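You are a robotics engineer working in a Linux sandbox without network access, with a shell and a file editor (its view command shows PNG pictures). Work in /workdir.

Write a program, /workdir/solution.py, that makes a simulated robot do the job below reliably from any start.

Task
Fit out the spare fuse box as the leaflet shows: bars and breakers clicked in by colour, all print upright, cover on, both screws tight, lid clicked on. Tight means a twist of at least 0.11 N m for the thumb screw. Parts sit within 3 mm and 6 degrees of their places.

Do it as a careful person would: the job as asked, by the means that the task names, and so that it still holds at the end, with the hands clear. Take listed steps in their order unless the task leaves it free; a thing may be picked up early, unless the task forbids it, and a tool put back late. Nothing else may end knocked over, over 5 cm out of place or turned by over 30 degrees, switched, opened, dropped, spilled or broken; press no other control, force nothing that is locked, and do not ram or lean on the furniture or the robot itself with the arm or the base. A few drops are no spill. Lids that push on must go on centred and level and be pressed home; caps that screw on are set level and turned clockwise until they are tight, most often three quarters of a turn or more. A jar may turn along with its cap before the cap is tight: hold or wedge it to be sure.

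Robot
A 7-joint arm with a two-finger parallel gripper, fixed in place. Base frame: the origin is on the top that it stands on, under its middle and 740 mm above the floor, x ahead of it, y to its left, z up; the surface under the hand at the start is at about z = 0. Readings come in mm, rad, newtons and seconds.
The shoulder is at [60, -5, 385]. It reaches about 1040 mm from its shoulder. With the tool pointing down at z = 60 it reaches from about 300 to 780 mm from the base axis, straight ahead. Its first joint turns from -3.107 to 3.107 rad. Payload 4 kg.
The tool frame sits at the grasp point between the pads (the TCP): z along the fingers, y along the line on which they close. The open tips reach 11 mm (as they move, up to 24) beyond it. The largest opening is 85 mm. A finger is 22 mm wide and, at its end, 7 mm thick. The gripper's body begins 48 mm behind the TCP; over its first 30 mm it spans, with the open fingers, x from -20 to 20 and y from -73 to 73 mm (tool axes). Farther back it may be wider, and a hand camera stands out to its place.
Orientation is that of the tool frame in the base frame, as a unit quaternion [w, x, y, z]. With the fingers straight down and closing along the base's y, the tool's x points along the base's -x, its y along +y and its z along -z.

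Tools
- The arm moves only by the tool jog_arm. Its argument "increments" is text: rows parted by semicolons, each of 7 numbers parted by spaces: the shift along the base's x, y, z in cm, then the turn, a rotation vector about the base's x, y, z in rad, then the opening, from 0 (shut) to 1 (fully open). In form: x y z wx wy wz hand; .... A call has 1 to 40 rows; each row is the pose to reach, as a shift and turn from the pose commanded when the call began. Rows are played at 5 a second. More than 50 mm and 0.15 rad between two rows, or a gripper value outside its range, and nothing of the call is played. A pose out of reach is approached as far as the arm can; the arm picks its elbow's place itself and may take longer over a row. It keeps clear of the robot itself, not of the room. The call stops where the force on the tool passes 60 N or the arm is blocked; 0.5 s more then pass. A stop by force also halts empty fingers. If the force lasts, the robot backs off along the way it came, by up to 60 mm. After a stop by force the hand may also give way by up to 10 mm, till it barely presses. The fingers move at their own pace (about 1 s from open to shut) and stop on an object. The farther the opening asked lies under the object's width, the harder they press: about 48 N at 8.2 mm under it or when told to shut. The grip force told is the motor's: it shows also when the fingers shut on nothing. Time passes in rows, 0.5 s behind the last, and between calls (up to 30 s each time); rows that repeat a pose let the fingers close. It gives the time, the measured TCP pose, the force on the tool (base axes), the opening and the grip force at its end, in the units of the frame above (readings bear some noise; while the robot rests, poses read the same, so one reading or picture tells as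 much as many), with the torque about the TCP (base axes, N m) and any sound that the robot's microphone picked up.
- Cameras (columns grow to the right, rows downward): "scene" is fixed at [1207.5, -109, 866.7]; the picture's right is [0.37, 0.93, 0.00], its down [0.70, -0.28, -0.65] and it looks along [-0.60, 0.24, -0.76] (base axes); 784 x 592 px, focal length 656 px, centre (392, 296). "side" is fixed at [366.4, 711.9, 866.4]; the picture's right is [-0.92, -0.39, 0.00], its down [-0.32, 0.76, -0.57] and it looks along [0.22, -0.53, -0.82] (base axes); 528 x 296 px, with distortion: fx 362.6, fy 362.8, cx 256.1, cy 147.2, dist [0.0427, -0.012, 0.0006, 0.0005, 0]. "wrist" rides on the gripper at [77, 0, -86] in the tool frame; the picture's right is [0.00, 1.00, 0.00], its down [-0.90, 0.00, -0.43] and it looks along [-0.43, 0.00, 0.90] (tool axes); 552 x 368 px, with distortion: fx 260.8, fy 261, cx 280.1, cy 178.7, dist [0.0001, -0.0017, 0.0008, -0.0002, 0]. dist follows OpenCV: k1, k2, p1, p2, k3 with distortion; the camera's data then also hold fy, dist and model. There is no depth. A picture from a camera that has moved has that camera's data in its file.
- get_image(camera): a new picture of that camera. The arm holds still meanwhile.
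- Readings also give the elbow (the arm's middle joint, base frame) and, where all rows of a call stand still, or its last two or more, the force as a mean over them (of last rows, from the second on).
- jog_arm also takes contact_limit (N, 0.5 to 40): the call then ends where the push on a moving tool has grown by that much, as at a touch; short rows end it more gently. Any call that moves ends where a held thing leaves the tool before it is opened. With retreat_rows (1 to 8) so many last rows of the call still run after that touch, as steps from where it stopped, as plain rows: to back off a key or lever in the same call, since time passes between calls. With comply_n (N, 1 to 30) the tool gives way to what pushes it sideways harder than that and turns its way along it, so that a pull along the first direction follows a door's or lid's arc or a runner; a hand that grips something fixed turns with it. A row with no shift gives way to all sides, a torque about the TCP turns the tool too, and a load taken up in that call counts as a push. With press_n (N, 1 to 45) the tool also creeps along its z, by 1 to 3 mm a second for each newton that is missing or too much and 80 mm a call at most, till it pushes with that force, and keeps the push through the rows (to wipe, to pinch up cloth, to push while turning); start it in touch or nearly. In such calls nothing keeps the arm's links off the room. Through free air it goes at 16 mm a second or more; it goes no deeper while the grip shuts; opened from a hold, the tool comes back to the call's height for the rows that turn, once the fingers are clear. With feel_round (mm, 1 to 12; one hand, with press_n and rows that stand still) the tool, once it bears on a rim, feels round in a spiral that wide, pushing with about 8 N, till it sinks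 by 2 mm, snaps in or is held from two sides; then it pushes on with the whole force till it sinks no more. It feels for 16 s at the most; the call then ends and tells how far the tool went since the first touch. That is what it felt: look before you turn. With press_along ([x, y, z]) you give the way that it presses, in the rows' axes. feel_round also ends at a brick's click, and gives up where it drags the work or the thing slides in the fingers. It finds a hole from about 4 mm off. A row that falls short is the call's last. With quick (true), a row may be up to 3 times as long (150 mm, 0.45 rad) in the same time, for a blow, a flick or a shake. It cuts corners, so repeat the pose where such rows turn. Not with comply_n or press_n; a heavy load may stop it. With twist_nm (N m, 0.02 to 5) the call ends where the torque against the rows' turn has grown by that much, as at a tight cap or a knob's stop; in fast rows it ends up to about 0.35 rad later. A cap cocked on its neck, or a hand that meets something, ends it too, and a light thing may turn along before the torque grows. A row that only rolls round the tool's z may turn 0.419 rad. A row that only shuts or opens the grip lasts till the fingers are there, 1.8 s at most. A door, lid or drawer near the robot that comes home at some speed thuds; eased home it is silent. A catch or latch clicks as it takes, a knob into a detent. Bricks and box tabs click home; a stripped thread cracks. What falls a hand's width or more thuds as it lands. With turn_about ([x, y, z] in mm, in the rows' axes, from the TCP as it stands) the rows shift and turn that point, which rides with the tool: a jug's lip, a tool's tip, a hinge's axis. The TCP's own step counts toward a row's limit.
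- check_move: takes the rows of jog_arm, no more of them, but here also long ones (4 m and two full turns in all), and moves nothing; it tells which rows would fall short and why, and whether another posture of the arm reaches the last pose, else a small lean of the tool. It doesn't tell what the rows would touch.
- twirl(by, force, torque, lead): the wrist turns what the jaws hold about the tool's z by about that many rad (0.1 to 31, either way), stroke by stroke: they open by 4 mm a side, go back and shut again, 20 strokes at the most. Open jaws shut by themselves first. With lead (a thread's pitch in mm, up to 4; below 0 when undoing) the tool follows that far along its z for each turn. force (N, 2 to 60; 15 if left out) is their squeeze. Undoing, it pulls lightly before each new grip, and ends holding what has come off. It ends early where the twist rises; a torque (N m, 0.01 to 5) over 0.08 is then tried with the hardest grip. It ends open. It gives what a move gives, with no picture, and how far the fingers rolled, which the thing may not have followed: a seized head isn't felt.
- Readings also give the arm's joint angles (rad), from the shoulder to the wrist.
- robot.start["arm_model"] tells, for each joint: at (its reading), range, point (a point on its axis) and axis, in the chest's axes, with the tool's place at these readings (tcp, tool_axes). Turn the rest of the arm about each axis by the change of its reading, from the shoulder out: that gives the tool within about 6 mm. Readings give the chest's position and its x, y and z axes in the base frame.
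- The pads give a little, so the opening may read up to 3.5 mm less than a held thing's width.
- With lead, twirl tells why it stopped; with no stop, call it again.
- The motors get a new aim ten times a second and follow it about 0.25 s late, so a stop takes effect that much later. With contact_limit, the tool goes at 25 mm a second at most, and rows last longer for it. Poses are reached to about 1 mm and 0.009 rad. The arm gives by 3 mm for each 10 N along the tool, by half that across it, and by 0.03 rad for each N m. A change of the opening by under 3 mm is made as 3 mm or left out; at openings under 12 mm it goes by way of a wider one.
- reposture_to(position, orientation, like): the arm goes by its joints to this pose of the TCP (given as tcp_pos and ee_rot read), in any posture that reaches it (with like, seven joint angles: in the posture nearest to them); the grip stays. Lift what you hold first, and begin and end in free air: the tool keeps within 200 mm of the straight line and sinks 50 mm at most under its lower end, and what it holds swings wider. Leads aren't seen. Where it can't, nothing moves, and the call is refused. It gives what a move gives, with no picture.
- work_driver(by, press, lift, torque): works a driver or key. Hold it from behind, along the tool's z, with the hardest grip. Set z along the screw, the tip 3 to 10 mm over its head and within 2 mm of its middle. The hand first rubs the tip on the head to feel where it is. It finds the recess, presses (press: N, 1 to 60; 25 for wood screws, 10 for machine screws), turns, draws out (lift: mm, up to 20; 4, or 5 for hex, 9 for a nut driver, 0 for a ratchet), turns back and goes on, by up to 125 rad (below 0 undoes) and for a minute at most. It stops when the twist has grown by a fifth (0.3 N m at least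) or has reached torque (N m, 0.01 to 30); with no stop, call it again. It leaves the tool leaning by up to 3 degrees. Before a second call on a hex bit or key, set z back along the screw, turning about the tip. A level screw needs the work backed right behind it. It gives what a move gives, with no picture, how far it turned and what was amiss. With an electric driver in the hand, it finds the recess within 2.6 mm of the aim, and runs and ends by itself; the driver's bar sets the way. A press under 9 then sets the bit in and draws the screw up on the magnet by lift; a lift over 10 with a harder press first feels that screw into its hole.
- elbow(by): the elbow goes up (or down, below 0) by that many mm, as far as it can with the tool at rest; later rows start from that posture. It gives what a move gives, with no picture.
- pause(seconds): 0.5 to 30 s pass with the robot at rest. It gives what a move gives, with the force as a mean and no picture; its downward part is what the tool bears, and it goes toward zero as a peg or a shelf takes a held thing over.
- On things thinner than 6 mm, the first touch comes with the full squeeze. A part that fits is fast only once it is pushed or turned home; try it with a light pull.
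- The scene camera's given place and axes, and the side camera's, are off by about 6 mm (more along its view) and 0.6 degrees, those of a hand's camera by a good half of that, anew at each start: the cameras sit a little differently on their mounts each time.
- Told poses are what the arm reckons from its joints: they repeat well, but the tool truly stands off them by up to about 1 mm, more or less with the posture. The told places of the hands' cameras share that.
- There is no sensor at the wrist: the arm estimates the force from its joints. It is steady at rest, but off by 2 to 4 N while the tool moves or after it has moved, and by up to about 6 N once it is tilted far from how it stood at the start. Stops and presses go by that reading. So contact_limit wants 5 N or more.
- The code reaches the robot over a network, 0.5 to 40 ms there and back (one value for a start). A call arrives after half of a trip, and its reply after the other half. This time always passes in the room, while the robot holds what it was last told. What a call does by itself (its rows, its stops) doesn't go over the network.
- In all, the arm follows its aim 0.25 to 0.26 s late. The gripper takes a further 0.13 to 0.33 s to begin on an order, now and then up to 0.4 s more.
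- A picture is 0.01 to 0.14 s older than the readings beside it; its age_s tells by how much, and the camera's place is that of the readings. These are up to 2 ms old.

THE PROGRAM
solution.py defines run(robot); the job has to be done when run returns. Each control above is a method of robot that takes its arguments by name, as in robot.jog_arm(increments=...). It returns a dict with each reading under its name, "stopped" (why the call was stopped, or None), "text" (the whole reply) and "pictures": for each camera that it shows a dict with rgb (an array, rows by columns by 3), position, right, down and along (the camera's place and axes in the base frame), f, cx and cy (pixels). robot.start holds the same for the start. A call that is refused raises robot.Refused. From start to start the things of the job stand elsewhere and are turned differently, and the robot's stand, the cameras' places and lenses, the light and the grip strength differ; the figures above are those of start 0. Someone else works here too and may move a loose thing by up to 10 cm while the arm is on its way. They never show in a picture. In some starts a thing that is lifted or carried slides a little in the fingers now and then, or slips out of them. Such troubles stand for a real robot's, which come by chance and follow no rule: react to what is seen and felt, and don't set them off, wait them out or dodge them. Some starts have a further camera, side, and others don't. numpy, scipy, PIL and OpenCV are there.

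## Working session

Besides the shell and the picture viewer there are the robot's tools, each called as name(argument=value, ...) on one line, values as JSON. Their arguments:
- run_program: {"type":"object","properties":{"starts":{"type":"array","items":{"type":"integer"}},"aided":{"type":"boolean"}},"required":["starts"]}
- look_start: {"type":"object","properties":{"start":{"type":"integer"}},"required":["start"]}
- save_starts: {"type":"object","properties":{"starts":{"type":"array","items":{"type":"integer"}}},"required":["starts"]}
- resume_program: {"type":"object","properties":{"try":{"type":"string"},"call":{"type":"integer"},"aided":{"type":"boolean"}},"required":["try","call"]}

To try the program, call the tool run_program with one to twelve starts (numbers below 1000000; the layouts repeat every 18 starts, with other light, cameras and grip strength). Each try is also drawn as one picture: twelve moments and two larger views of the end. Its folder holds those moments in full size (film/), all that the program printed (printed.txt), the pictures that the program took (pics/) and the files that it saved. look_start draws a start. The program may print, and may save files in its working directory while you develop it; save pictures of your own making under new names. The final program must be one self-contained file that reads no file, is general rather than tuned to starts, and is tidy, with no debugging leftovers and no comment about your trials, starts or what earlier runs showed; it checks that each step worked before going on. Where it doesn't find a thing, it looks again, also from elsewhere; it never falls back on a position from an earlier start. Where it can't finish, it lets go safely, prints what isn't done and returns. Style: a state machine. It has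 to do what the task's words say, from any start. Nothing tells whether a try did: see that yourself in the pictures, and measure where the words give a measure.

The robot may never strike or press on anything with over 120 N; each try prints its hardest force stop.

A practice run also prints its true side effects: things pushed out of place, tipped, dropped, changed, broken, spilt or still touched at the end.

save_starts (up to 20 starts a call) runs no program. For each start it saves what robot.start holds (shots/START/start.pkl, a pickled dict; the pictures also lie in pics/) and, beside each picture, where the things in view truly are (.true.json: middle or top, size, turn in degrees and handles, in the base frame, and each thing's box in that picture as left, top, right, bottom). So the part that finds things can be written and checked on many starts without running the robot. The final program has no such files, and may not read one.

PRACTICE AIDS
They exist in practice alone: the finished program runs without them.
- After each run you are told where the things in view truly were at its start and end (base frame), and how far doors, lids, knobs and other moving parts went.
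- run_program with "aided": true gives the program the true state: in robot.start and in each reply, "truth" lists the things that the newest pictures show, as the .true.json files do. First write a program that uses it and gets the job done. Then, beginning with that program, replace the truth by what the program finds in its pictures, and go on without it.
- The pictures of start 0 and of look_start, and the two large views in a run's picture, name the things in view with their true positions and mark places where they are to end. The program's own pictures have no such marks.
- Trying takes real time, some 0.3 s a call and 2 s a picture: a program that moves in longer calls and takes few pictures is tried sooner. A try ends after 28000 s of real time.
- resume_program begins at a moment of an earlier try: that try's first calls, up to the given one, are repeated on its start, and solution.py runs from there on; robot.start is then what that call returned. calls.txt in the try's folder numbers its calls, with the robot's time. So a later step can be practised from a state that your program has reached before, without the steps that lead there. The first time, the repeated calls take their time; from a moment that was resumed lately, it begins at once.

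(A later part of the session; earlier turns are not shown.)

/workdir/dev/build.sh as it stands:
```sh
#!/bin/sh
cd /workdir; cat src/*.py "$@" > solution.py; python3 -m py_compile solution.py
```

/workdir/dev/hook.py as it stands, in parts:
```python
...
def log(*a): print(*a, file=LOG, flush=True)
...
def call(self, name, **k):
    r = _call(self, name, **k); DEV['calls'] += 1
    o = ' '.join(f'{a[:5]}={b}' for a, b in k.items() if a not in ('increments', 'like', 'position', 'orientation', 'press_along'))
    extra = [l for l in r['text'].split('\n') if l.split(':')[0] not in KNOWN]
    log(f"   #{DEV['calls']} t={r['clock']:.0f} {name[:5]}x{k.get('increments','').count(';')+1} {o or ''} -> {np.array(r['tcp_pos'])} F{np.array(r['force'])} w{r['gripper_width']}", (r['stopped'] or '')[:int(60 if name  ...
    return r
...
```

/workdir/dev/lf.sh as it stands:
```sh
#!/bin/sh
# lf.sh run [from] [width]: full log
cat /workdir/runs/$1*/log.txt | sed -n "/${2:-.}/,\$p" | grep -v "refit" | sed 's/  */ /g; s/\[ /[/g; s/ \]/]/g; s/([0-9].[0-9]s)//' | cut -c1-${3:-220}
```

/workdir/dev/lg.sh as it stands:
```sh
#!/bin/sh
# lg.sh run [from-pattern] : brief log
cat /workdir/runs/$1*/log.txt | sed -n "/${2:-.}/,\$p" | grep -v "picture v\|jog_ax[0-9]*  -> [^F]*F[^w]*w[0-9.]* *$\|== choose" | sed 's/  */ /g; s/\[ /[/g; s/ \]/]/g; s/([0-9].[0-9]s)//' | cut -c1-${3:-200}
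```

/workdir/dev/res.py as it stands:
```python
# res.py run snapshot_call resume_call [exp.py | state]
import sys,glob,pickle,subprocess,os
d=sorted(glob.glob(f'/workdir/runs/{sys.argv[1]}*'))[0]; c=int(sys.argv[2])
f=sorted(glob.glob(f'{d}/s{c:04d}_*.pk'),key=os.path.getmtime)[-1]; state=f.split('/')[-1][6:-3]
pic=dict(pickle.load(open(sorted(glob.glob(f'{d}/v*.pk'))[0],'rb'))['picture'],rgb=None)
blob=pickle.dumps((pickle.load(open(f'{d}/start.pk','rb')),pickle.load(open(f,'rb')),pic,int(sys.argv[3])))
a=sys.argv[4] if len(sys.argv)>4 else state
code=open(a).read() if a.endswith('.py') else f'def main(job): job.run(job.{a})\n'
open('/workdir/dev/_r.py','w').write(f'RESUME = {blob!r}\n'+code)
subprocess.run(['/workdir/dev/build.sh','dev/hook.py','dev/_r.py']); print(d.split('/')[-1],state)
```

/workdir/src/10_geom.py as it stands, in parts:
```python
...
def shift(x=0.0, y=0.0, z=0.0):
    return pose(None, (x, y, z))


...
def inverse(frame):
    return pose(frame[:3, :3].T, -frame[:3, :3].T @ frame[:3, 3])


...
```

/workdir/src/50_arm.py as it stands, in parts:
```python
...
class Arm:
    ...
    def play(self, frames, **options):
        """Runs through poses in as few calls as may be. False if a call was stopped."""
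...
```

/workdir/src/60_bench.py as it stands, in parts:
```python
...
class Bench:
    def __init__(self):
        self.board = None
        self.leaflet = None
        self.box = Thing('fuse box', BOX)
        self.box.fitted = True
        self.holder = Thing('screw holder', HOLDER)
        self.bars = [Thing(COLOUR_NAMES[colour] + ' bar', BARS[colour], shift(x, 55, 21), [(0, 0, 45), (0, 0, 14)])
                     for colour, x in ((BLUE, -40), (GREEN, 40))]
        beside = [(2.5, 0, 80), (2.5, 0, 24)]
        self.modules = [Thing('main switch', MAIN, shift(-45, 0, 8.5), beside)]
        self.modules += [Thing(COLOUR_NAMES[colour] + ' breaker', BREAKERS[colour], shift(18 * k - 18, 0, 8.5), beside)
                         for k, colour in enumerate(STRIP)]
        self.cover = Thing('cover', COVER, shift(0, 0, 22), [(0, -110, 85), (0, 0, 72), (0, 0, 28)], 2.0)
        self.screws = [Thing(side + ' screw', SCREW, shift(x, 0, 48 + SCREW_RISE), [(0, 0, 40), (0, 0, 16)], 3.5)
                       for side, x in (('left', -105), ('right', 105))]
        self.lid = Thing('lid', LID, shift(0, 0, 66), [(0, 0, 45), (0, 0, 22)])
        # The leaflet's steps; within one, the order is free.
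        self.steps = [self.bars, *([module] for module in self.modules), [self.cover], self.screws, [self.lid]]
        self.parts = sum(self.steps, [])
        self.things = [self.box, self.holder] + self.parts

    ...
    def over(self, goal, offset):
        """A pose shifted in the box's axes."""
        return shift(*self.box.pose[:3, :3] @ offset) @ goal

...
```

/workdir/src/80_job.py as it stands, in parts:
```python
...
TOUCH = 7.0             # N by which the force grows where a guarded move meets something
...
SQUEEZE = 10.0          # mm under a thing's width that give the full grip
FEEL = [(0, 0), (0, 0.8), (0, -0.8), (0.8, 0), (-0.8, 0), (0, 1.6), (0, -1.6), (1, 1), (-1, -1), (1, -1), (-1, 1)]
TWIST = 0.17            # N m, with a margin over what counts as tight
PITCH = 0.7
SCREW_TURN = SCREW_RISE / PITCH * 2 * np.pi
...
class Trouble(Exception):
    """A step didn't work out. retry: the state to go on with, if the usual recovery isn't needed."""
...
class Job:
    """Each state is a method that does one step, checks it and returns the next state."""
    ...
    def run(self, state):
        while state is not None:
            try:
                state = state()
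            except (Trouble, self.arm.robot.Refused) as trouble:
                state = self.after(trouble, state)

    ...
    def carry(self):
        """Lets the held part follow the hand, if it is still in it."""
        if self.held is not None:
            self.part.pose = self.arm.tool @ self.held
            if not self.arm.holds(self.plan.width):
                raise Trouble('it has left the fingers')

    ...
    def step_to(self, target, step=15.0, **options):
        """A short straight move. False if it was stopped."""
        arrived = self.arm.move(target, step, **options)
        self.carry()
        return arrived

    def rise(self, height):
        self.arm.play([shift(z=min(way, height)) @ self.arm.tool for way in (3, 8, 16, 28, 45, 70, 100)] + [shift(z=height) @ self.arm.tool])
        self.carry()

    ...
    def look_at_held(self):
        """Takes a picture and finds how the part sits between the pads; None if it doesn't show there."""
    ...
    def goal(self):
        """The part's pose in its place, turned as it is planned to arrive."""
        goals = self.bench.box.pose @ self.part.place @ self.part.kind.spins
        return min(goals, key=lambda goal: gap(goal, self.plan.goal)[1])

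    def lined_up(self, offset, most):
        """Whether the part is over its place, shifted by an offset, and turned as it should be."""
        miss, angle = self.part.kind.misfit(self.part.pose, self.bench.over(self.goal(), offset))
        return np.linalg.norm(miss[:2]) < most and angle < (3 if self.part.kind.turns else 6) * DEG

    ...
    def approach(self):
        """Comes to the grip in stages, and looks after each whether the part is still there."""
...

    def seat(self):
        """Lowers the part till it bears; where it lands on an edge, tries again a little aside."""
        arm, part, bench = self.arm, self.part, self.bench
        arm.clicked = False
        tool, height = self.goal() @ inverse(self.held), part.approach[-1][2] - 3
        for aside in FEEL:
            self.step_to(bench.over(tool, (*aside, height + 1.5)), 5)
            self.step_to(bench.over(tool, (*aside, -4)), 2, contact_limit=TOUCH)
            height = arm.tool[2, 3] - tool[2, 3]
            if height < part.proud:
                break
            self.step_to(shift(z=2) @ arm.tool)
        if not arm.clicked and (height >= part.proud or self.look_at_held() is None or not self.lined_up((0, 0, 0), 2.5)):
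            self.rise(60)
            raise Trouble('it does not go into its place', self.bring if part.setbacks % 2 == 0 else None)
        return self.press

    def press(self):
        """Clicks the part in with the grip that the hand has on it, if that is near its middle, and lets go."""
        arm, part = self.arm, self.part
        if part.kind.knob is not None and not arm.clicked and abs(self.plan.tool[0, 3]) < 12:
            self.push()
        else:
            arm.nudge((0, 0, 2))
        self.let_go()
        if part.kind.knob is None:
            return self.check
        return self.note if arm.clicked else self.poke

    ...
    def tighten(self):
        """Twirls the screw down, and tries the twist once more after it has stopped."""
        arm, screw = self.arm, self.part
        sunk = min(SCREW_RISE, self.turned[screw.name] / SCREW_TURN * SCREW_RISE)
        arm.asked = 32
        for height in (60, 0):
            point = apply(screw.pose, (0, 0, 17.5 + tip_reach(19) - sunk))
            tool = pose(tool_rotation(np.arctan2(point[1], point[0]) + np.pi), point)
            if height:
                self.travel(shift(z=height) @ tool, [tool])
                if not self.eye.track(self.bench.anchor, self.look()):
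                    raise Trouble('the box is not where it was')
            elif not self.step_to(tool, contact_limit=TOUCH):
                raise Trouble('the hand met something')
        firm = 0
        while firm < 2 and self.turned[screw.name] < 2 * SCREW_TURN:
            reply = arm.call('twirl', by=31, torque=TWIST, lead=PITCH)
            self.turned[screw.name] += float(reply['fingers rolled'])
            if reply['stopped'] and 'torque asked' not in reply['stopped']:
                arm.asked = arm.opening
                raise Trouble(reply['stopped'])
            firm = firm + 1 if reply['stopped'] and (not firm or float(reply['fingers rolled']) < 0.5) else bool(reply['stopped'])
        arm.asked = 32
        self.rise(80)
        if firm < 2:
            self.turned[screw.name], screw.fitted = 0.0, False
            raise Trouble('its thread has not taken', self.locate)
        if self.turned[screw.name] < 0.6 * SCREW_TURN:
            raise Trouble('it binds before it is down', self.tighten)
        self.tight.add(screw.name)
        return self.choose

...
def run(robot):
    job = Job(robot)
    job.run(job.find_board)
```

```bash
cd /workdir; dev/lg.sh 023 | cut -c1-190; cat /tmp/p1.txt
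```

```text
== locate left screw #365 t=614 real=1
 #366 t=615 elbowx1 by=24.000825255717587 -> [580.7 68.7 185.] F[1.1 -0.4 -1.1] w64.4 
 refit left screw x2 0.54 n178 moved [1.14 -0.53 -0.59] 7.5deg 
 refit left screw x2 0.59 n178 moved [1.52 0.74 0.44] 66.0deg 
 find left screw True [261.5 116.5 10.8] rpy [-90.1 80.9 -108.5] moved [1.52 0.74 0.44] 66.0deg 
== reach left screw #370 t=620 real=7
 plan final=True w=19.2 tool [-16.1 0. 35.1] rpy [180. -52.5 0.] lean 38>52 goal [666.4 -19.1 62.5] rpy [0. 0.1 90.2] 
== approach left screw #371 t=628 real=17
 refit left screw x1 0.59 n78 moved [-0.29 0.39 -0.17] 1.3deg 
 refit left screw x3 0.65 n259 moved [0.24 -0.08 0.19] 1.5deg 
 track left screw True moved [0.24 -0.08 0.19] 1.5deg 
 #373 t=631 jog_ax5 conta=7.0 -> [306.1 103. 60.5] F[0.9 -1.5 0.] w29.1 
 refit left screw x1 0.62 n71 moved [-1.03 0.75 -0.24] 0.3deg 
 refit left screw x4 0.70 n331 moved [-0.05 0.12 0.12] 0.2deg 
 track left screw True moved [-0.05 0.12 0.12] 0.2deg 
 #375 t=633 jog_ax4 conta=7.0 -> [294.8 107.1 27.3] F[-0.2 -2.6 0.1] w29.1 
 refit left screw x1 0.59 n53 moved [-1.43 0.72 -0.28] 0.4deg 
 refit left screw x5 0.73 n384 moved [-0.09 0.13 0.02] 0.2deg 
 track left screw True moved [-0.09 0.13 0.02] 0.2deg 
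== grasp left screw #376 t=633 real=23
 in_hand 0.55 n51 intool moved [-0.03 0.32 0.15] 0.2deg inbox [277.7 188.6 60.8] rpy [65.5 89.6 -86.6] 
== bring left screw #379 t=637 real=27
 in_hand 0.59 n51 intool moved [0.45 -0.54 0.37] 0.2deg inbox [-104. 0.7 92.1] rpy [-0.2 0.4 -45.] 
 refit cover x1 0.75 n356 moved [0.46 0.45 -0.32] 0.2deg 
 track cover True moved [0.46 0.45 -0.32] 0.2deg 
 #382 t=645 jog_ax3 conta=7.0 -> [667.7 -35.3 112.5] F[2.1 0.1 -2.3] w19.9 
 in_hand SLID 0.65 n50 intool moved [1.54 -0.88 1.87] 4.9deg inbox [-103.5 -1. 68.4] rpy [-0.7 -4.2 -42.6] 
 refit cover x1 0.76 n360 moved [0.42 -0.6 0.4] 0.1deg 
 track cover True moved [0.42 -0.6 0.4] 0.1deg 
== seat left screw #383 t=645 real=40
 #385 t=649 jog_ax11 conta=7.0 -> [668.2 -34.5 103.] F[-0.7 1.9 -0.4] w19.9 stopped in row 9: the force on the tool changed by as much a 
 #388 t=652 jog_ax6 conta=7.0 -> [666.8 -35.7 103.9] F[-0.3 0.8 -0.7] w19.9 stopped in row 3: the force on the tool changed by as much a 
 #391 t=655 jog_ax7 conta=7.0 -> [669. -34. 103.7] F[-0.4 0.8 -0.4] w19.9 stopped in row 5: the force on the tool changed by as much a 
 #394 t=658 jog_ax7 conta=7.0 -> [667.7 -35.3 104.1] F[0.3 1.7 -0.6] w19.9 stopped in row 4: the force on the tool changed by as much a 
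 #397 t=662 jog_ax7 conta=7.0 -> [668. -35.9 103.9] F[-2.4 0.6 -1.3] w19.9 stopped in row 5: the force on the tool changed by as much a 
 #400 t=665 jog_ax7 conta=7.0 -> [667.3 -36.1 103.8] F[-1.7 0.6 -0.5] w19.9 stopped in row 4: the force on the tool changed by as much a 
 #403 t=668 jog_ax7 conta=7.0 -> [668.8 -34.3 103.7] F[-1.6 0.4 -1.3] w19.9 stopped in row 5: the force on the tool changed by as much a 
 #406 t=671 jog_ax7 conta=7.0 -> [667.2 -35.5 104.1] F[-1.8 0.5 0.] w19.9 stopped in row 4: the force on the tool changed by as much a 
 #409 t=675 jog_ax7 conta=7.0 -> [669.3 -34.2 104.] F[-3.2 1.3 -0.5] w19.9 stopped in row 4: the force on the tool changed by as much a 
 #412 t=678 jog_ax8 conta=7.0 -> [667.3 -33.9 97.4] F[-6.9 -0.4 2.8] w19.9 
 in_hand 0.67 n50 intool moved [-0.11 -0.15 -0.03] 0.1deg inbox [-103.6 -0.4 51.5] rpy [-0.2 -0.2 -44.9] 
== press left screw #413 t=678 real=112
== check left screw #416 t=683 real=118
 #417 t=684 elbowx1 by=38.48965815068988 -> [666.6 -70.3 178.4] F[-0.9 -1.3 -3.] w29.1 
 refit left screw x2 0.77 n124 moved [-0.14 -1.28 -0.56] 5.2deg 
 refit left screw x2 0.79 n122 moved [0.6 -2.5 -0.78] 9.3deg 
 find left screw True [668.1 -21.6 61.7] rpy [-2.3 7.4 95.5] moved [0.6 -2.5 -0.78] 9.3deg 
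== note left screw #421 t=688 real=124
== locate right screw #421 t=688 real=124
 refit right screw x2 0.57 n146 moved [-0.42 2.56 0.1] 1.7deg 
 refit right screw x2 0.57 n146 moved [-0.47 2.68 0.5] 1.8deg 
 find right screw True [388. 91.9 21.1] rpy [90. 15.5 110.7] moved [-0.47 2.68 0.5] 1.8deg 
== reach right screw #425 t=692 real=129
 plan final=False w=19.2 tool [-21. 0. 24.3] rpy [180. -82.5 0.] lean 75>7 goal [499.6 224.2 19.5] rpy [19.9 90. 132.5] 
== approach right screw #426 t=703 real=144
 refit right screw x1 0.44 n89 moved [1.34 -0.2 -0.03] 1.3deg 
 refit right screw x3 0.57 n235 moved [0.16 -0.17 -0.04] 0.4deg 
 track right screw True moved [0.16 -0.17 -0.04] 0.4deg 
 #428 t=706 jog_ax5 conta=7.0 -> [412.9 101.1 77.] F[0.6 0. -0.7] w29.1 
 refit right screw x1 0.48 n85 moved [1.04 0.62 0.01] 0.5deg 
 refit right screw x4 0.59 n320 moved [0.05 0.11 -0.23] 0.2deg 
 track right screw True moved [0.05 0.11 -0.23] 0.2deg 
 #430 t=709 jog_ax4 conta=7.0 -> [411.1 100.4 41.7] F[0.1 0.2 0.8] w29.1 
 refit right screw x1 0.47 n80 moved [1.27 0.19 0.03] 0.8deg 
 refit right screw x5 0.59 n400 moved [0.13 -0.16 -0.68] 0.6deg 
 track right screw True moved [0.13 -0.16 -0.68] 0.6deg 
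== grasp right screw #431 t=709 real=151
 in_hand SLID 0.55 n60 intool moved [4.28 0.18 8.05] 29.2deg inbox [170.4 114.4 61.5] rpy [-0.5 61.1 -114.2] 
== set_down right screw #434 t=712 real=156
 #435 t=714 elbowx1 by=15.840693346392527 -> [411.8 100.7 101.7] F[1.1 -0.4 -0.6] w19.6 
 in_hand 0.37 n59 intool moved [0.19 -0.26 0.24] 0.1deg inbox [186.4 -55.1 39.] rpy [-116.4 89.8 -139.3] 
 #438 t=719 jog_ax3 conta=7.0 -> [486.6 253.8 44.] F[-1.9 -1.3 1.6] w19.6 
 #439 t=721 jog_ax9 conta=5 -> [487.2 255.3 39.9] F[-0.6 -0.4 1.5] w19.6 stopped in row 7: the force on the tool changed by as much a 
== locate right screw #441 t=723 real=172
 refit right screw x2 0.31 n168 moved [-0.38 -3.63 0.] 0.1deg 
 refit right screw x2 0.59 n166 moved [1.04 -7.85 0.53] 15.2deg 
 find right screw True [500.6 216.3 20.] rpy [90. 74.8 -158.2] moved [1.04 -7.85 0.53] 15.2deg 
== reach right screw #445 t=727 real=176
 plan final=True w=19.2 tool [-17.9 0. 34.1] rpy [180. 60. 180.] lean 33>60 goal [518. 128.5 62.4] rpy [-0. -0. -44.6] 
== approach right screw #447 t=741 real=193
 refit right screw x1 0.50 n88 moved [0.63 0.06 -0.04] 1.8deg 
 refit right screw x3 0.61 n254 moved [0.32 0.03 -0.09] 1.0deg 
 track right screw True moved [0.32 0.03 -0.09] 1.0deg 
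 #449 t=744 jog_ax5 conta=7.0 -> [484.1 256.1 71.6] F[1.8 -1. 1.5] w29.1 
 refit right screw x1 0.52 n74 moved [0.66 0.48 -0.01] 0.9deg 
 refit right screw x4 0.63 n328 moved [-0.19 0.06 0.05] 0.6deg 
 track right screw True moved [-0.19 0.06 0.05] 0.6deg 
 #451 t=746 jog_ax4 conta=7.0 -> [488.4 248.3 38.1] F[-0.2 0.8 4.3] w29.1 
 refit right screw x1 0.48 n93 moved [0.06 0.24 -0.1] 0.5deg 
 refit right screw x5 0.64 n422 moved [0.05 0.05 -0.01] 0.2deg 
 track right screw True moved [0.05 0.05 -0.01] 0.2deg 
== grasp right screw #452 t=746 real=200
 in_hand 0.57 n93 intool moved [-0.06 0.61 0.3] 0.6deg inbox [179.6 -50.2 69.8] rpy [44. 89.5 21.] 
== bring right screw #455 t=750 real=206
 #456 t=753 elbowx1 by=99.98235637649736 -> [488.1 248.6 98.1] F[0.9 -0.1 -2.1] w19.6 
 in_hand 0.50 n93 intool moved [-0.85 -0.73 -0.28] 0.4deg inbox [105.1 1.7 92.9] rpy [-0.3 0.4 -180.] 
 refit cover x1 0.72 n242 moved [1.12 -1.65 0.4] 0.2deg 
 track cover True moved [1.12 -1.65 0.4] 0.2deg 
 #460 t=764 jog_ax3 conta=7.0 -> [506.1 139.8 112.3] F[-1.9 -1.7 1.6] w19.6 
 in_hand 0.49 n93 intool moved [-0.09 -0.92 0.07] 0.2deg inbox [105.3 0.4 67.8] rpy [0.1 0.3 179.8] 
 refit cover x1 0.68 n212 moved [-0.74 0.11 0.33] 0.4deg 
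 track cover True moved [-0.74 0.11 0.33] 0.4deg 
== seat right screw #461 t=764 real=228
 #463 t=767 jog_ax11 conta=7.0 -> [506.1 140.9 101.6] F[-2.2 -1.8 1.4] w19.6 stopped in row 9: the force on the tool changed by as much a 
 #466 t=770 jog_ax6 conta=7.0 -> [506. 140.5 101.7] F[-1. -0.8 0.7] w19.6 stopped in row 4: the force on the tool changed by as much a 
 #469 t=774 jog_ax6 conta=7.0 -> [505.9 142.2 96.2] F[-1.9 -2. 2.] w19.6 stopped in row 6: the force on the tool changed by as much a 
 in_hand 0.37 n75 intool moved [0.05 -0.45 -0.04] 0.1deg inbox [106.4 -1.3 51.4] rpy [0.2 -0.2 180.] 
== press right screw #470 t=774 real=243
== check right screw #473 t=778 real=247
 #476 t=782 elbowx1 by=26.756608267890783 -> [525. 118.8 167.4] F[-0.4 -0.2 0.6] w29.1 
 refit right screw x2 0.71 n144 moved [-1.39 1.27 -0.25] 2.9deg 
 refit right screw x2 0.72 n144 moved [-1.44 1.33 -0.46] 0.4deg 
 find right screw True [517.2 128.5 62.5] rpy [0. -0. -45.1] moved [-1.44 1.33 -0.46] 0.4deg 
== note right screw #478 t=784 real=252
== tighten left screw #478 t=784 real=252
 refit cover x1 0.63 n265 moved [-0.35 0.84 -0.86] 0.4deg 
 track cover True moved [-0.35 0.84 -0.86] 0.4deg 
 #481 t=792 jog_ax6 conta=7.0 -> [666.7 -19. 103.6] F[0.8 -1.3 0.1] w32.5 
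 #482 t=856 twirlx1 by=31 torqu=0.17 lead=0.7 -> [667.4 -17.9 102.8] F[0.7 0.6 -1.] w29.1 ['fingers rolled: 15.882', 'strokes: 6']
 #483 t=928 twirlx1 by=31 torqu=0.17 lead=0.7 -> [668. -18.3 101.8] F[0.1 -0.5 -0.9] w29.1 ['fingers rolled: 15.708', 'strokes: 6']
 #484 t=967 twirlx1 by=31 torqu=0.17 lead=0.7 -> [667.9 -18.1 101.7] F[-0.7 -0.1 0.4] w29.1 the twist at the wrist rose to the torque asked for ['fingers rolled: 5.62', 'strokes: 4']
 #485 t=979 twirlx1 by=31 torqu=0.17 lead=0.7 -> [667.9 -18.2 101.7] F[1.8 -1.1 0.4] w29.1 the twist at the wrist rose to the torque asked for ['fingers rolled: 0.035', 'strokes: 2']
== tighten right screw #486 t=981 real=549
 refit cover x1 0.64 n224 moved [-0.46 -0.09 0.21] 0.1deg 
 track cover True moved [-0.46 -0.09 0.21] 0.1deg 
 #489 t=989 jog_ax5 conta=7.0 -> [517.2 127.4 104.4] F[0.7 -0.7 1.2] w31.9 
 #490 t=1053 twirlx1 by=31 torqu=0.17 lead=0.7 -> [517.7 129.6 103.9] F[1.2 -0.8 -1.] w29.1 ['fingers rolled: 16.232', 'strokes: 6']
 #491 t=1124 twirlx1 by=31 torqu=0.17 lead=0.7 -> [518.6 129.4 103.] F[1.3 0.8 0.] w29.1 ['fingers rolled: 15.708', 'strokes: 6']
 #492 t=1174 twirlx1 by=31 torqu=0.17 lead=0.7 -> [518.5 129.5 102.9] F[0.1 -1.2 0.7] w29.1 the twist at the wrist rose to the torque asked for ['fingers rolled: 6.458', 'strokes: 5']
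 #493 t=1185 twirlx1 by=31 torqu=0.17 lead=0.7 -> [518.4 129.5 102.9] F[0.8 -1.1 0.3] w29.1 the twist at the wrist rose to the torque asked for ['fingers rolled: 0.017', 'strokes: 2']
== locate lid #494 t=1188 real=869
 refit lid x2 0.44 n214 moved [-0.54 0.19 -0.31] 0.3deg 
 refit lid x2 0.50 n206 moved [-0.68 0.37 -2.7] 0.2deg 
 find lid True [752.6 -217.9 8.3] rpy [-0. -0. 157.6] moved [-0.68 0.37 -2.7] 0.2deg 
== reach lid #498 t=1193 real=876
 plan final=True w=60.0 tool [1.7 0. 24.2] rpy [180. -7.5 180.] lean 7>8 goal [592.3 53.9 76.2] rpy [0.1 0. 135.4] 
== approach lid #499 t=1201 real=885
 refit lid x1 0.54 n100 moved [-0.38 0.13 0.2] 0.2deg 
 refit lid x3 0.57 n314 moved [-0.06 0.03 0.12] 0.1deg 
 track lid True moved [-0.06 0.03 0.12] 0.1deg 
 #501 t=1204 jog_ax5 conta=7.0 -> [749. -216.9 67.7] F[1.3 -1. 0.3] w70.3 
 refit lid x1 0.54 n100 moved [0.6 -0.73 -0.18] 0.1deg 
 refit lid x4 0.60 n416 moved [0.06 -0.2 0.44] 0.0deg 
 track lid True moved [0.06 -0.2 0.44] 0.0deg 
 #503 t=1206 jog_ax4 conta=7.0 -> [750.9 -217.3 32.9] F[0. -0.1 1.5] w70.3 
 refit lid x1 0.57 n95 moved [1.03 -0.08 0.26] 0.0deg 
 refit lid x5 0.63 n508 moved [0.28 0.03 0.04] 0.0deg 
 track lid True moved [0.28 0.03 0.04] 0.0deg 
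== grasp lid #504 t=1206 real=893
 in_hand 0.53 n100 intool moved [0.11 0.65 0.26] 0.3deg inbox [-305.7 80.9 58.] rpy [-0.4 -0.4 22.1] 
== bring lid #507 t=1210 real=900
 in_hand 0.58 n100 intool moved [0.47 0.85 0.33] 0.2deg inbox [0.4 0.7 111.6] rpy [0.3 0.4 0.2] 
 refit cover x1 0.65 n100 moved [-0.25 -0.04 -0.26] 0.1deg 
 track cover True moved [-0.25 -0.04 -0.26] 0.1deg 
 #510 t=1215 jog_ax3 conta=7.0 -> [591.2 55.3 121.7] F[1.3 -0.6 -2.] w59.9 
 in_hand 0.63 n100 intool moved [0.51 0.87 0.31] 0.1deg inbox [-1. 0.4 87.5] rpy [-0.2 0.2 0.2] 
 refit cover x1 0.62 n94 moved [-0.08 0.09 -0.1] 0.0deg 
 track cover True moved [0. 0. 0.] 0.0deg 
== seat lid #511 t=1215 real=910
 #513 t=1219 jog_ax14 conta=7.0 -> [591.8 56.4 104.2] F[0.1 0.4 0.8] w59.9 stopped in row 12: the force on the tool changed by as much 
 #516 t=1222 jog_ax6 conta=7.0 -> [590.8 56. 103.7] F[2.7 1.8 2.] w59.9 stopped in row 4: the force on the tool changed by as much a 
 in_hand 0.64 n100 intool moved [0.44 0.52 0.11] 0.1deg inbox [-0.1 -0.2 69.7] rpy [-0.1 -0.1 0.1] 
== press lid #517 t=1222 real=926
 #524 t=1230 jog_ax3 -> [591.1 56.5 102.6] F[5.6 1.8 24.3] w59.9 ['heard: snap']
== note lid #527 t=1234 real=951
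== finish lid #527 t=1234 real=951
3  |blue 11>7 53>38 NOROUTE 0>0 |green 28>52 0>0 |main 0>0 45>45 0>0 |green |red |blue |yellow |purple |cover 23>22x72 NOROUTE |left 8>7(7s) 30>60(6s) |right 30>60(5s) |lid 8>8(3s)x1
4  |blue 17>7 37>53 30>60 0>0 |green 27>60 0>0 |main 37>52 q3=-1.3 0>0 |green |red |blue |yellow |purple |cover 22>23x-27 |left 38>38(6s) 30>60(5s) |right 15>15(6s) |lid 0>0x-0
0  |blue 3>0 30>60 0>0 flip |green 4>0 30>60 0>0 |main 0>0 60>30 0>0 |green |red |blue |yellow |purple |cover 15>15x11 |left 30>60(5s) |right 15>15(6s) |lid 0>0x-0
1  |blue 41>52 0>0 |green 0>8 30>60 0>0 |main 10>0 45>45 0>0 |green |red |blue |yellow |purple |cover 30>30x10 |left 38>52(5s) |right 7>8(6s) 30>60(6s) |lid 7>7x2
7  |blue 46>45 0>0 flip |green 13>7 30>60 0>0 |main 9>0 60>30 0>0 |green |red |blue |yellow |purple |cover 15>15x11 |left 23>22(5s) |right 30>30(6s) 30>60(5s) |lid 0>0x-0
9  |blue 2>0 52>37 NOROUTE 0>0 |green 48>37 0>0 |main 0>0 30>60 0>0 |green |red |blue |yellow |purple |cover 52>53x21 |left 15>15(5s) 45>45(5s) |right 8>8(7s) 30>60(6s) |lid 22>23x51
10  |blue 29>60 0>0 |green 18>45 30>60 0>0 q3=1.3 |main 38>52 0>0 |green |red |blue |yellow |purple |cover 30>30x10 |left 45>45(5s) |right 15>15(7s) 30>60(6s) |lid 0>0x-0
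16  |blue 0>0 |green 27>60 0>0 |main 21>60 0>0 |green |red |blue |yellow |purple |cover 15>15x11 |left 23>23(6s) 30>60(5s) |right 15>15(6s) 30>60(6s) |lid 7>8x20
17  |blue 3>0 52>37 0>0 |green 15>8 30>60 0>0 |main 1>0 |green |red |blue |yellow |purple |cover 30>30x10 |left 15>15(6s) 45>45(5s) flip |right 23>23(7s) 30>60(6s) |lid 7>8x20
```

View /workdir/runs/023_start1/film.png

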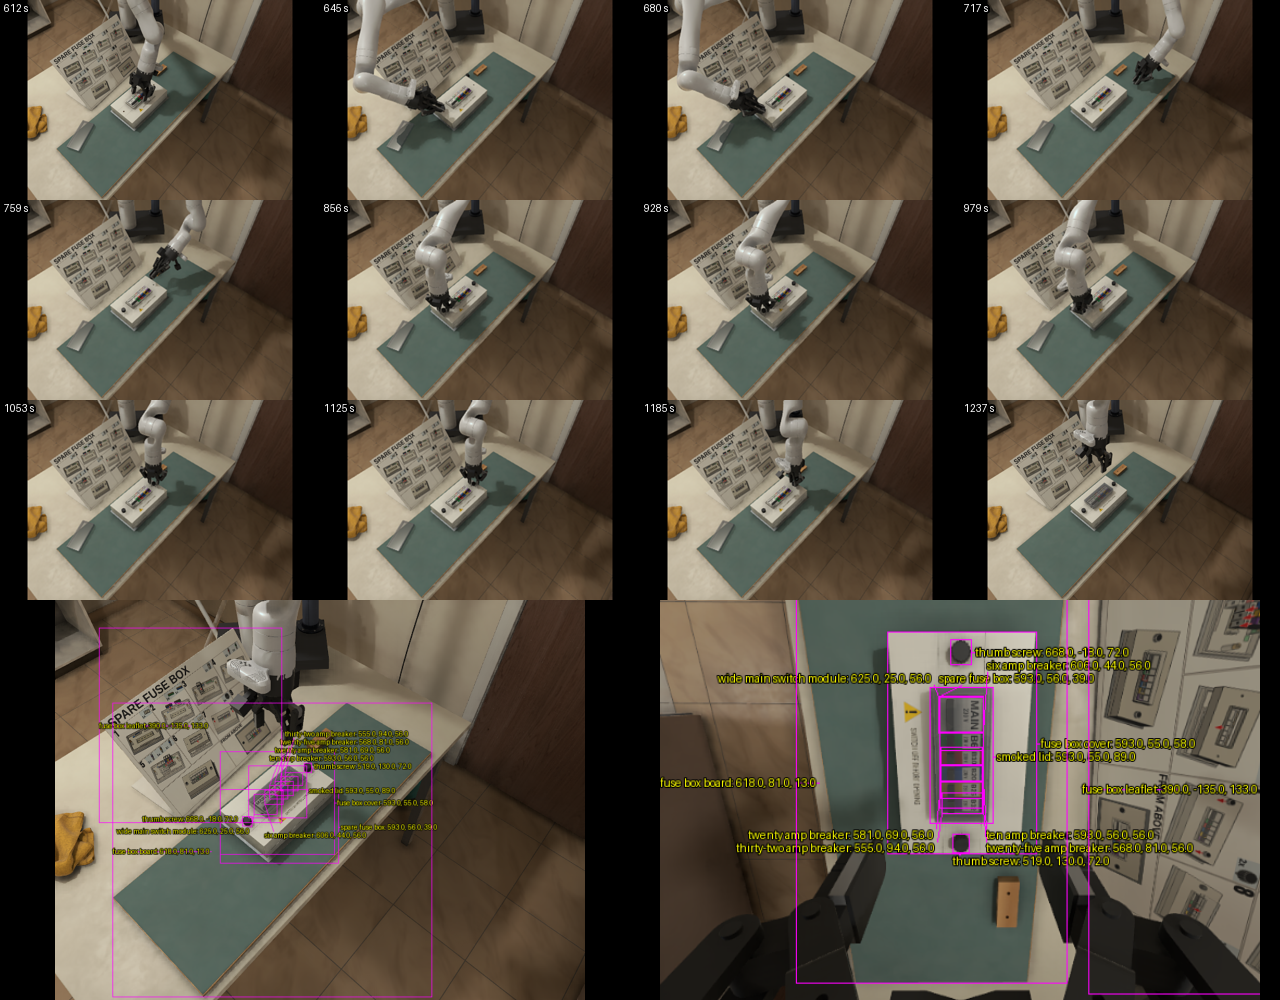

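```bash
cd /workdir; grep -n "picture v" runs/023_start1/log.txt | tail -12; cat dev/v.py; ls runs/023_start1/
```

```text
196:   #478 picture v029
204:   #480 picture v030
216:   #488 picture v031
228:   #496 picture v032
230:   #498 picture v033
238:   #500 picture v034
243:   #502 picture v035
248:   #504 picture v036
255:   #507 picture v037
259:   #509 picture v038
264:   #511 picture v039
274:   #517 picture v040
exec(open('/workdir/dev/lib.py').read())
# v.py run mode k cols n n n ; mode r = raw, d = drawn part+box ; crop via env C
import os
r,mode,k,cols=sys.argv[1],sys.argv[2],float(sys.argv[3]),int(sys.argv[4]); crop=eval(os.environ.get('C','None')); ims=[]
for n in map(int,sys.argv[5:]):
    v=vload(r,n); b=v.bench
    im=raw(v,k,crop) if mode=='r' else draw(v,[(t.shape,t.pose) for t in b.things if t.pose is not None and (mode=='a' or t in (v.part,b.box))],k,crop,b.others())
    cv2.putText(im,str(n),(5,18),0,0.6,(0,255,255),2); ims.append(im)
mont(ims,'/workdir/v/o.png',cols)
calls.txt
film
film.png
log.txt
pics
printed.txt
s0365_locate.pk
s0370_reach.pk
s0371_approach.pk
s0376_grasp.pk
s0379_bring.pk
s0383_seat.pk
s0413_press.pk
s0416_check.pk
s0421_choose.pk
s0421_locate.pk
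s0421_note.pk
s0425_reach.pk
s0426_approach.pk
s0431_grasp.pk
s0434_set_down.pk
s0441_locate.pk
s0445_reach.pk
s0447_approach.pk
s0452_grasp.pk
s0455_bring.pk
s0461_seat.pk
s0470_press.pk
s0473_check.pk
s0478_choose.pk
s0478_note.pk
s0478_tighten.pk
s0486_choose.pk
s0486_tighten.pk
s0494_choose.pk
s0494_locate.pk
s0498_reach.pk
s0499_approach.pk
s0504_grasp.pk
s0507_bring.pk
s0511_seat.pk
s0517_press.pk
s0527_choose.pk
s0527_finish.pk
s0527_note.pk
solution.py
start.pk
v001.pk
v002.pk
v003.pk
v004.pk
v005.pk
v006.pk
v007.pk
v008.pk
v009.pk
v010.pk
v011.pk
v012.pk
v013.pk
v014.pk
v015.pk
v016.pk
v017.pk
v018.pk
v019.pk
v020.pk
v021.pk
v022.pk
v023.pk
v024.pk
v025.pk
v026.pk
v027.pk
v028.pk
v029.pk
v030.pk
v031.pk
v032.pk
v033.pk
v034.pk
v035.pk
v036.pk
v037.pk
v038.pk
v039.pk
v040.pk
```

```bash
cd /workdir; python3 dev/v.py 023 r 1.2 2 32 34 37 39
```

```text
(no output)
```

View /workdir/v/o.png

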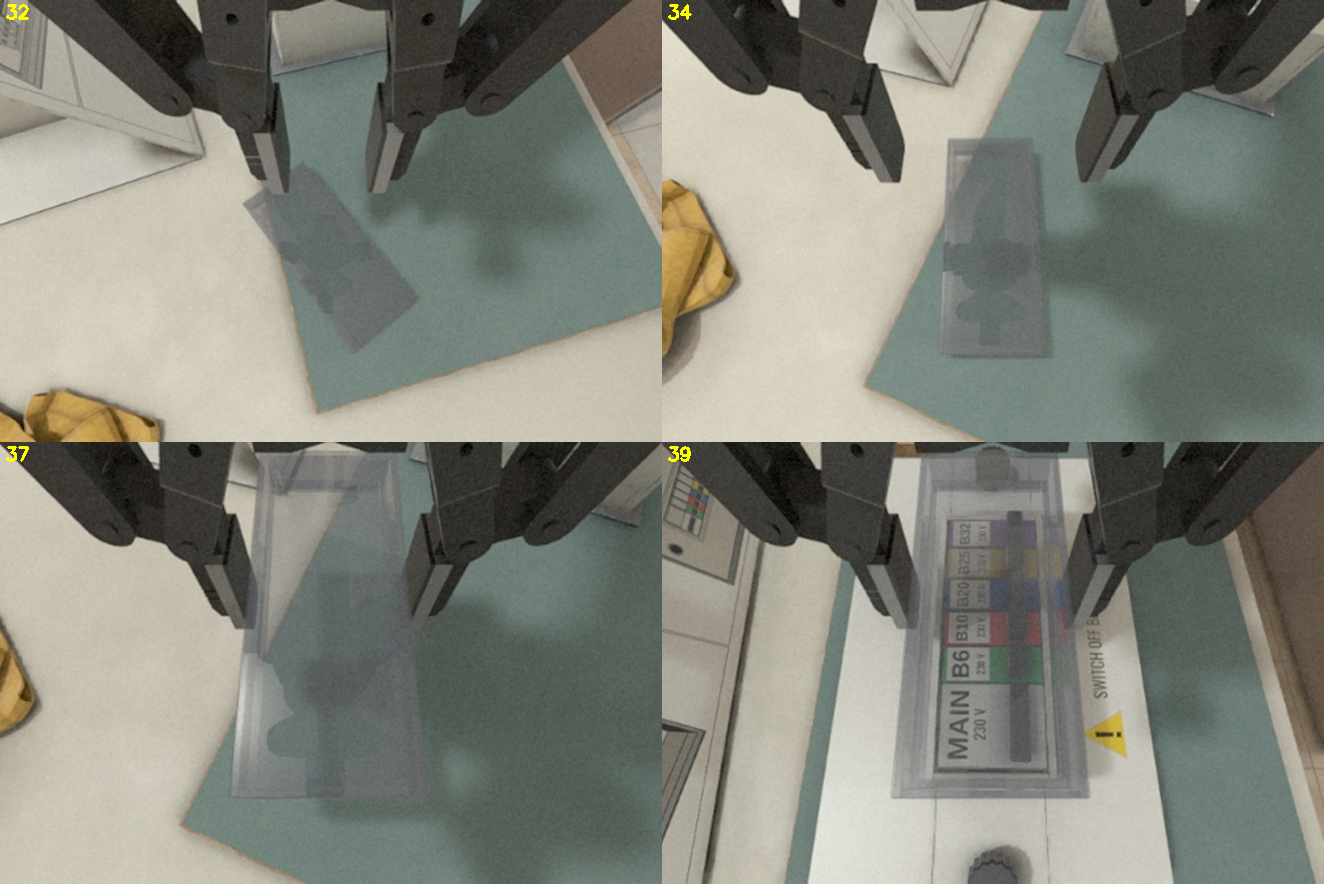

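```bash
cd /workdir; sed -i 's/shift(0, 0, 66), \[(0, 0, 45), (0, 0, 22)\]/shift(0, 0, 68.5), [(0, 0, 45), (0, 0, 20)]/' src/60_bench.py
cat > dev/e_feel.py <<'EOF'
def seat2(self):
    arm, part, bench = self.arm, self.part, self.bench
    tool = self.goal() @ inverse(self.held)
    for off in ((0,0),(2.5,0),(0,2.5),(-2.5,0),(0,-2.5)):
        self.step_to(bench.over(tool, (*off, 14.5)), 5)
        self.step_to(bench.over(tool, (*off, -4)), 2, contact_limit=TOUCH)
        log('height', arm.tool[2, 3] - tool[2, 3], (inverse(bench.box.pose) @ arm.tool @ self.held)[:3,3])
        arm.play([arm.tool]*5, press_n=8, feel_round=4, press_along=[0,0,-1])
        log(arm.reading['stopped'])
        log('height', arm.tool[2, 3] - tool[2, 3], (inverse(bench.box.pose) @ arm.tool @ self.held)[:3,3])
        self.look_at_held()
        self.step_to(shift(z=15) @ arm.tool, 4)
    return None
Job.seat = seat2
def main(job): job.run(job.locate)
EOF
python3 dev/res.py 012 365 365 dev/e_feel.py
```

```text
012_start1 locate
```

resume_program(try="012_start1", call=365)

```text
start 1: the program ran to its end; ended at 694 s after 43 calls; force stops 0; side effects: fb screw1 is still touched; picture: runs/024_start1/film.png
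truly, at the start (base frame, mm): spare fuse box middle [593.0, 56.0, 39.0], turned 135.0 degrees; fuse box cover middle [862.0, -83.0, 36.0], turned 135.0 degrees; blue neutral bar middle [761.0, 130.0, 16.0], turned -54.0 degrees; green earth bar middle [647.0, 217.0, 16.0], turned 94.0 degrees; wide main switch module middle [378.0, 450.0, 26.0], turned 135.0 degrees; six amp breaker middle [367.0, 304.0, 48.0], turned 135.0 degrees; ten amp breaker middle [463.0, 209.0, 48.0], turned 135.0 degrees; twenty amp breaker middle [481.0, 349.0, 48.0], turned 135.0 degrees; twenty-five amp breaker middle [415.0, 257.0, 48.0], turned 135.0 degrees; thirty-two amp breaker middle [434.0, 396.0, 48.0], turned 135.0 degrees; thumb screw middle [404.0, 96.0, 20.0], turned 146.0 degrees; thumb screw middle [276.0, 114.0, 10.0], turned 163.0 degrees; smoked lid middle [754.0, -217.0, 20.0], turned -22.0 degrees; fuse box leaflet middle [390.0, -135.0, 133.0], turned 141.0 degrees
truly, at the end (base frame, mm): spare fuse box middle [593.0, 56.0, 39.0], turned 135.0 degrees; fuse box cover middle [594.0, 56.0, 58.0], turned 135.0 degrees; wide main switch module middle [625.0, 24.0, 56.0], turned 135.0 degrees; six amp breaker middle [606.0, 43.0, 56.0], turned 135.0 degrees; ten amp breaker middle [593.0, 56.0, 56.0], turned 136.0 degrees; twenty amp breaker middle [581.0, 68.0, 56.0], turned 136.0 degrees; twenty-five amp breaker middle [568.0, 81.0, 56.0], turned 135.0 degrees; thirty-two amp breaker middle [555.0, 94.0, 56.0], turned 136.0 degrees; thumb screw middle [403.0, 98.0, 20.0], turned 112.0 degrees; thumb screw middle [668.0, -18.0, 92.0], turned -84.0 degrees; smoked lid middle [755.0, -217.0, 20.0], turned -22.0 degrees; fuse box board middle [618.0, 81.0, 13.0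], turned 135.0 degrees; fuse box leaflet middle [390.0, -135.0, 133.0], turned 141.0 degrees
```

```bash
cd /workdir; dev/lf.sh 024 "== bring" 420 | grep -v "picture v"
```

```text
== bring left screw #379 t=638 real=32
 #380 t=644 jog_ax25 -> [666.9 -34.5 137.4] F[-2.2 0.9 -1.7] w19.9 
 in_hand 0.59 n51 intool moved [0.22 -0.57 0.26] 0.3deg inbox [-103.9 -0.6 92.2] rpy [-0.1 0.3 -45.] 
 track cover True moved [0.62 0.18 -0.32] 0.2deg 
 #382 t=646 jog_ax3 conta=7.0 -> [667.8 -36.8 113.7] F[-2.3 0.2 -0.8] w19.9 
 in_hand 0.59 n51 intool moved [0.42 -0.46 0.31] 0.3deg inbox [-105.5 0.9 69.2] rpy [-0.2 0.1 -44.8] 
 track cover True moved [-0.17 -0.38 0.57] 0.2deg 
 #384 t=647 jog_ax2 -> [668.7 -35.2 111.1] F[-2.2 0.5 -1.2] w19.9 
 #385 t=650 jog_ax10 conta=7.0 -> [667.8 -36. 96.6] F[-3.2 0.5 3.1] w19.9 
height -0.7027897452933018 [-104.65 0.23 51.63]
 #386 t=656 jog_ax5 press=8 feel_=4 -> [668. -36. 96.4] F[-2.3 1.4 -0.9] w19.9 stopped in row 5: it sank and bears again, or is held from t ['the tool went since the first touch: [0.2, -0.1, -0.2]']
stopped in row 5: it sank and bears again, or is held from two sides; the commanded pose is now the measured one
height -0.9027897452932905 [-104.57 -0.05 51.55]
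 in_hand SLID 0.64 n50 intool moved [1.09 -1.57 1.17] 5.9deg inbox [-103. -0. 51.6] rpy [0.1 -2.8 -38.9] 
 #388 t=658 jog_ax5 -> [668. -36.2 111.2] F[0. 0.7 -2.2] w19.9 
 #389 t=659 jog_ax2 -> [666.4 -34.3 112.4] F[-3.1 0.2 -1.6] w19.9 
 #390 t=661 jog_ax11 conta=7.0 -> [666.4 -34.3 106.5] F[-1.7 -0.7 -0.4] w19.9 stopped in row 6: the force on the tool changed by as much a 
height 9.197210254706704 [-100.84 -0.12 61.61]
 #391 t=664 jog_ax5 press=8 feel_=4 -> [667.8 -35.9 96.5] F[-1.5 -0.8 -0.4] w19.9 stopped in row 5: it sank and bears again, or is held from t ['the tool went since the first touch: [1.1, -1.6, -9.9]']
stopped in row 5: it sank and bears again, or is held from two sides; the commanded pose is now the measured one
height -0.8027897452932962 [-102.97 0.11 51.58]
 in_hand 0.63 n51 intool moved [0.02 0.31 0.01] 0.1deg inbox [-103.2 -0.1 51.6] rpy [0.4 -2.5 -39.4] 
 #393 t=666 jog_ax5 -> [667.4 -35.7 111.5] F[0. -0.6 -3.4] w19.9 
 #394 t=667 jog_ax2 -> [667.3 -37.7 111.4] F[-0.1 0.6 -2.4] w19.9 
 #395 t=668 jog_ax11 conta=7.0 -> [666.9 -38.1 106.5] F[-0.3 -1.5 -0.1] w19.9 stopped in row 6: the force on the tool changed by as much a 
height 9.197210254706704 [-104.28 2.3 61.43]
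 #396 t=673 jog_ax5 press=8 feel_=4 -> [667.8 -36.2 96.2] F[-0.8 1.2 -1.7] w19.9 stopped in row 5: it sank and bears again, or is held from t ['the tool went since the first touch: [0.8, 2.1, -9.9]']
stopped in row 5: it sank and bears again, or is held from two sides; the commanded pose is now the measured one
height -1.1027897452932933 [-103.38 0.09 51.29]
 in_hand 0.63 n50 intool moved [0.14 0.17 0.07] 0.0deg inbox [-103.2 0.1 51.3] rpy [0.3 -2.5 -39.4] 
 #398 t=675 jog_ax5 -> [667.6 -36.1 111.8] F[-0.9 0.6 -2.] w19.9 
 #399 t=676 jog_ax2 -> [670. -37.8 111.2] F[-1.5 1.5 -1.4] w19.9 
 #400 t=678 jog_ax10 conta=7.0 -> [669.5 -37.3 102.9] F[-2.8 2. 1.1] w19.9 stopped in row 7: the force on the tool changed by as much a 
height 5.5972102547067095 [-105.38 -0.17 57.92]
 #401 t=683 jog_ax5 press=8 feel_=4 -> [668.5 -37.4 96.5] F[-0.6 1.6 -0.3] w19.9 stopped in row 5: it sank and bears again, or is held from t ['the tool went since the first touch: [-1.3, -0.1, -6.2]']
stopped in row 5: it sank and bears again, or is held from two sides; the commanded pose is now the measured one
height -0.8027897452932962 [-104.31 1.25 51.48]
 in_hand 0.63 n50 intool moved [0.72 -0.1 0.5] 0.2deg inbox [-103.6 1. 51.7] rpy [0.5 -1.8 -37.4] 
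 #403 t=685 jog_ax5 -> [668.5 -37.3 111.8] F[-1.2 -0.6 -2.8] w19.9 
 #404 t=686 jog_ax2 -> [669.4 -34.4 112.3] F[-1.1 -1.4 -2.3] w19.9 
 #405 t=687 jog_ax11 conta=7.0 -> [670.5 -34.1 106.3] F[-1.5 -0.6 -0.1] w19.9 stopped in row 6: the force on the tool changed by as much a 
height 8.997210254706701 [-103.04 -3.43 61.57]
 #406 t=693 jog_ax5 press=8 feel_=4 -> [667.7 -37.6 96.5] F[-2. -0.8 0.3] w19.9 stopped in row 5: it sank and bears again, or is held from t ['the tool went since the first touch: [-2.8, -3.3, -9.8]']
stopped in row 5: it sank and bears again, or is held from two sides; the commanded pose is now the measured one
height -0.8027897452932962 [-103.5 0.95 51.79]
 in_hand 0.64 n50 intool moved [0.75 0.15 0.52] 0.2deg inbox [-103.7 0.8 51.8] rpy [0.5 -2.2 -39.5] 
 #408 t=694 jog_ax5 -> [668. -37.4 111.5] F[-1.5 0.2 -2.8] w19.9 
```

```bash
cd /workdir; python3 - <<'EOF'
p='src/80_job.py'; s=open(p).read()
s=s.replace("FEEL = [(0, 0), (0, 0.8), (0, -0.8), (0.8, 0), (-0.8, 0), (0, 1.6), (0, -1.6), (1, 1), (-1, -1), (1, -1), (-1, 1)]\n","")
a=s.index("    def seat(self):"); b=s.index("    def press(self):")
s=s[:a]+'''    def seat(self):
        """Lowers the part till it bears; where it lands on an edge, feels round for the way in."""
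        arm, part, bench = self.arm, self.part, self.bench
        arm.clicked = False
        tool = self.goal() @ inverse(self.held)
        self.step_to(bench.over(tool, (0, 0, part.approach[-1][2] - 1.5)), 5)
        self.step_to(bench.over(tool, (0, 0, -4)), 2, contact_limit=TOUCH)
        if not arm.clicked and arm.tool[2, 3] - tool[2, 3] > part.proud:
            arm.play([arm.tool] * 5, press_n=8, feel_round=4, press_along=[0, 0, -1])
            self.carry()
        sunk = arm.tool[2, 3] - tool[2, 3] <= part.proud
        if not (arm.clicked or sunk and self.look_at_held() and self.lined_up((0, 0, 0), 3.5)):
            self.rise(60)
            raise Trouble('it does not go into its place', self.bring if part.setbacks % 2 == 0 else None)
        return self.press

'''+s[b:]
a=s.index("        firm = 0\n"); b=s.index("        arm.asked = 32\n        self.rise(80)")
s=s[:a]+'''        firm = False
        while not firm and self.turned[screw.name] < 2 * SCREW_TURN:
            reply = arm.call('twirl', by=31, torque=TWIST, lead=PITCH)
            rolled = float(reply['fingers rolled'])
            self.turned[screw.name] += rolled
            if reply['stopped'] and 'torque asked' not in reply['stopped']:
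                arm.asked = arm.opening
                raise Trouble(reply['stopped'])
            firm = bool(reply['stopped']) and rolled < 0.5
'''+s[b:]
s=s.replace("if firm < 2:","if not firm:")
s=s.replace('"""Twirls the screw down, and tries the twist once more after it has stopped."""','"""Twirls the screw down till the twist no longer moves it."""')
open(p,'w').write(s)
EOF
dev/build.sh dev/hook.py
```

```text
(no output)
```

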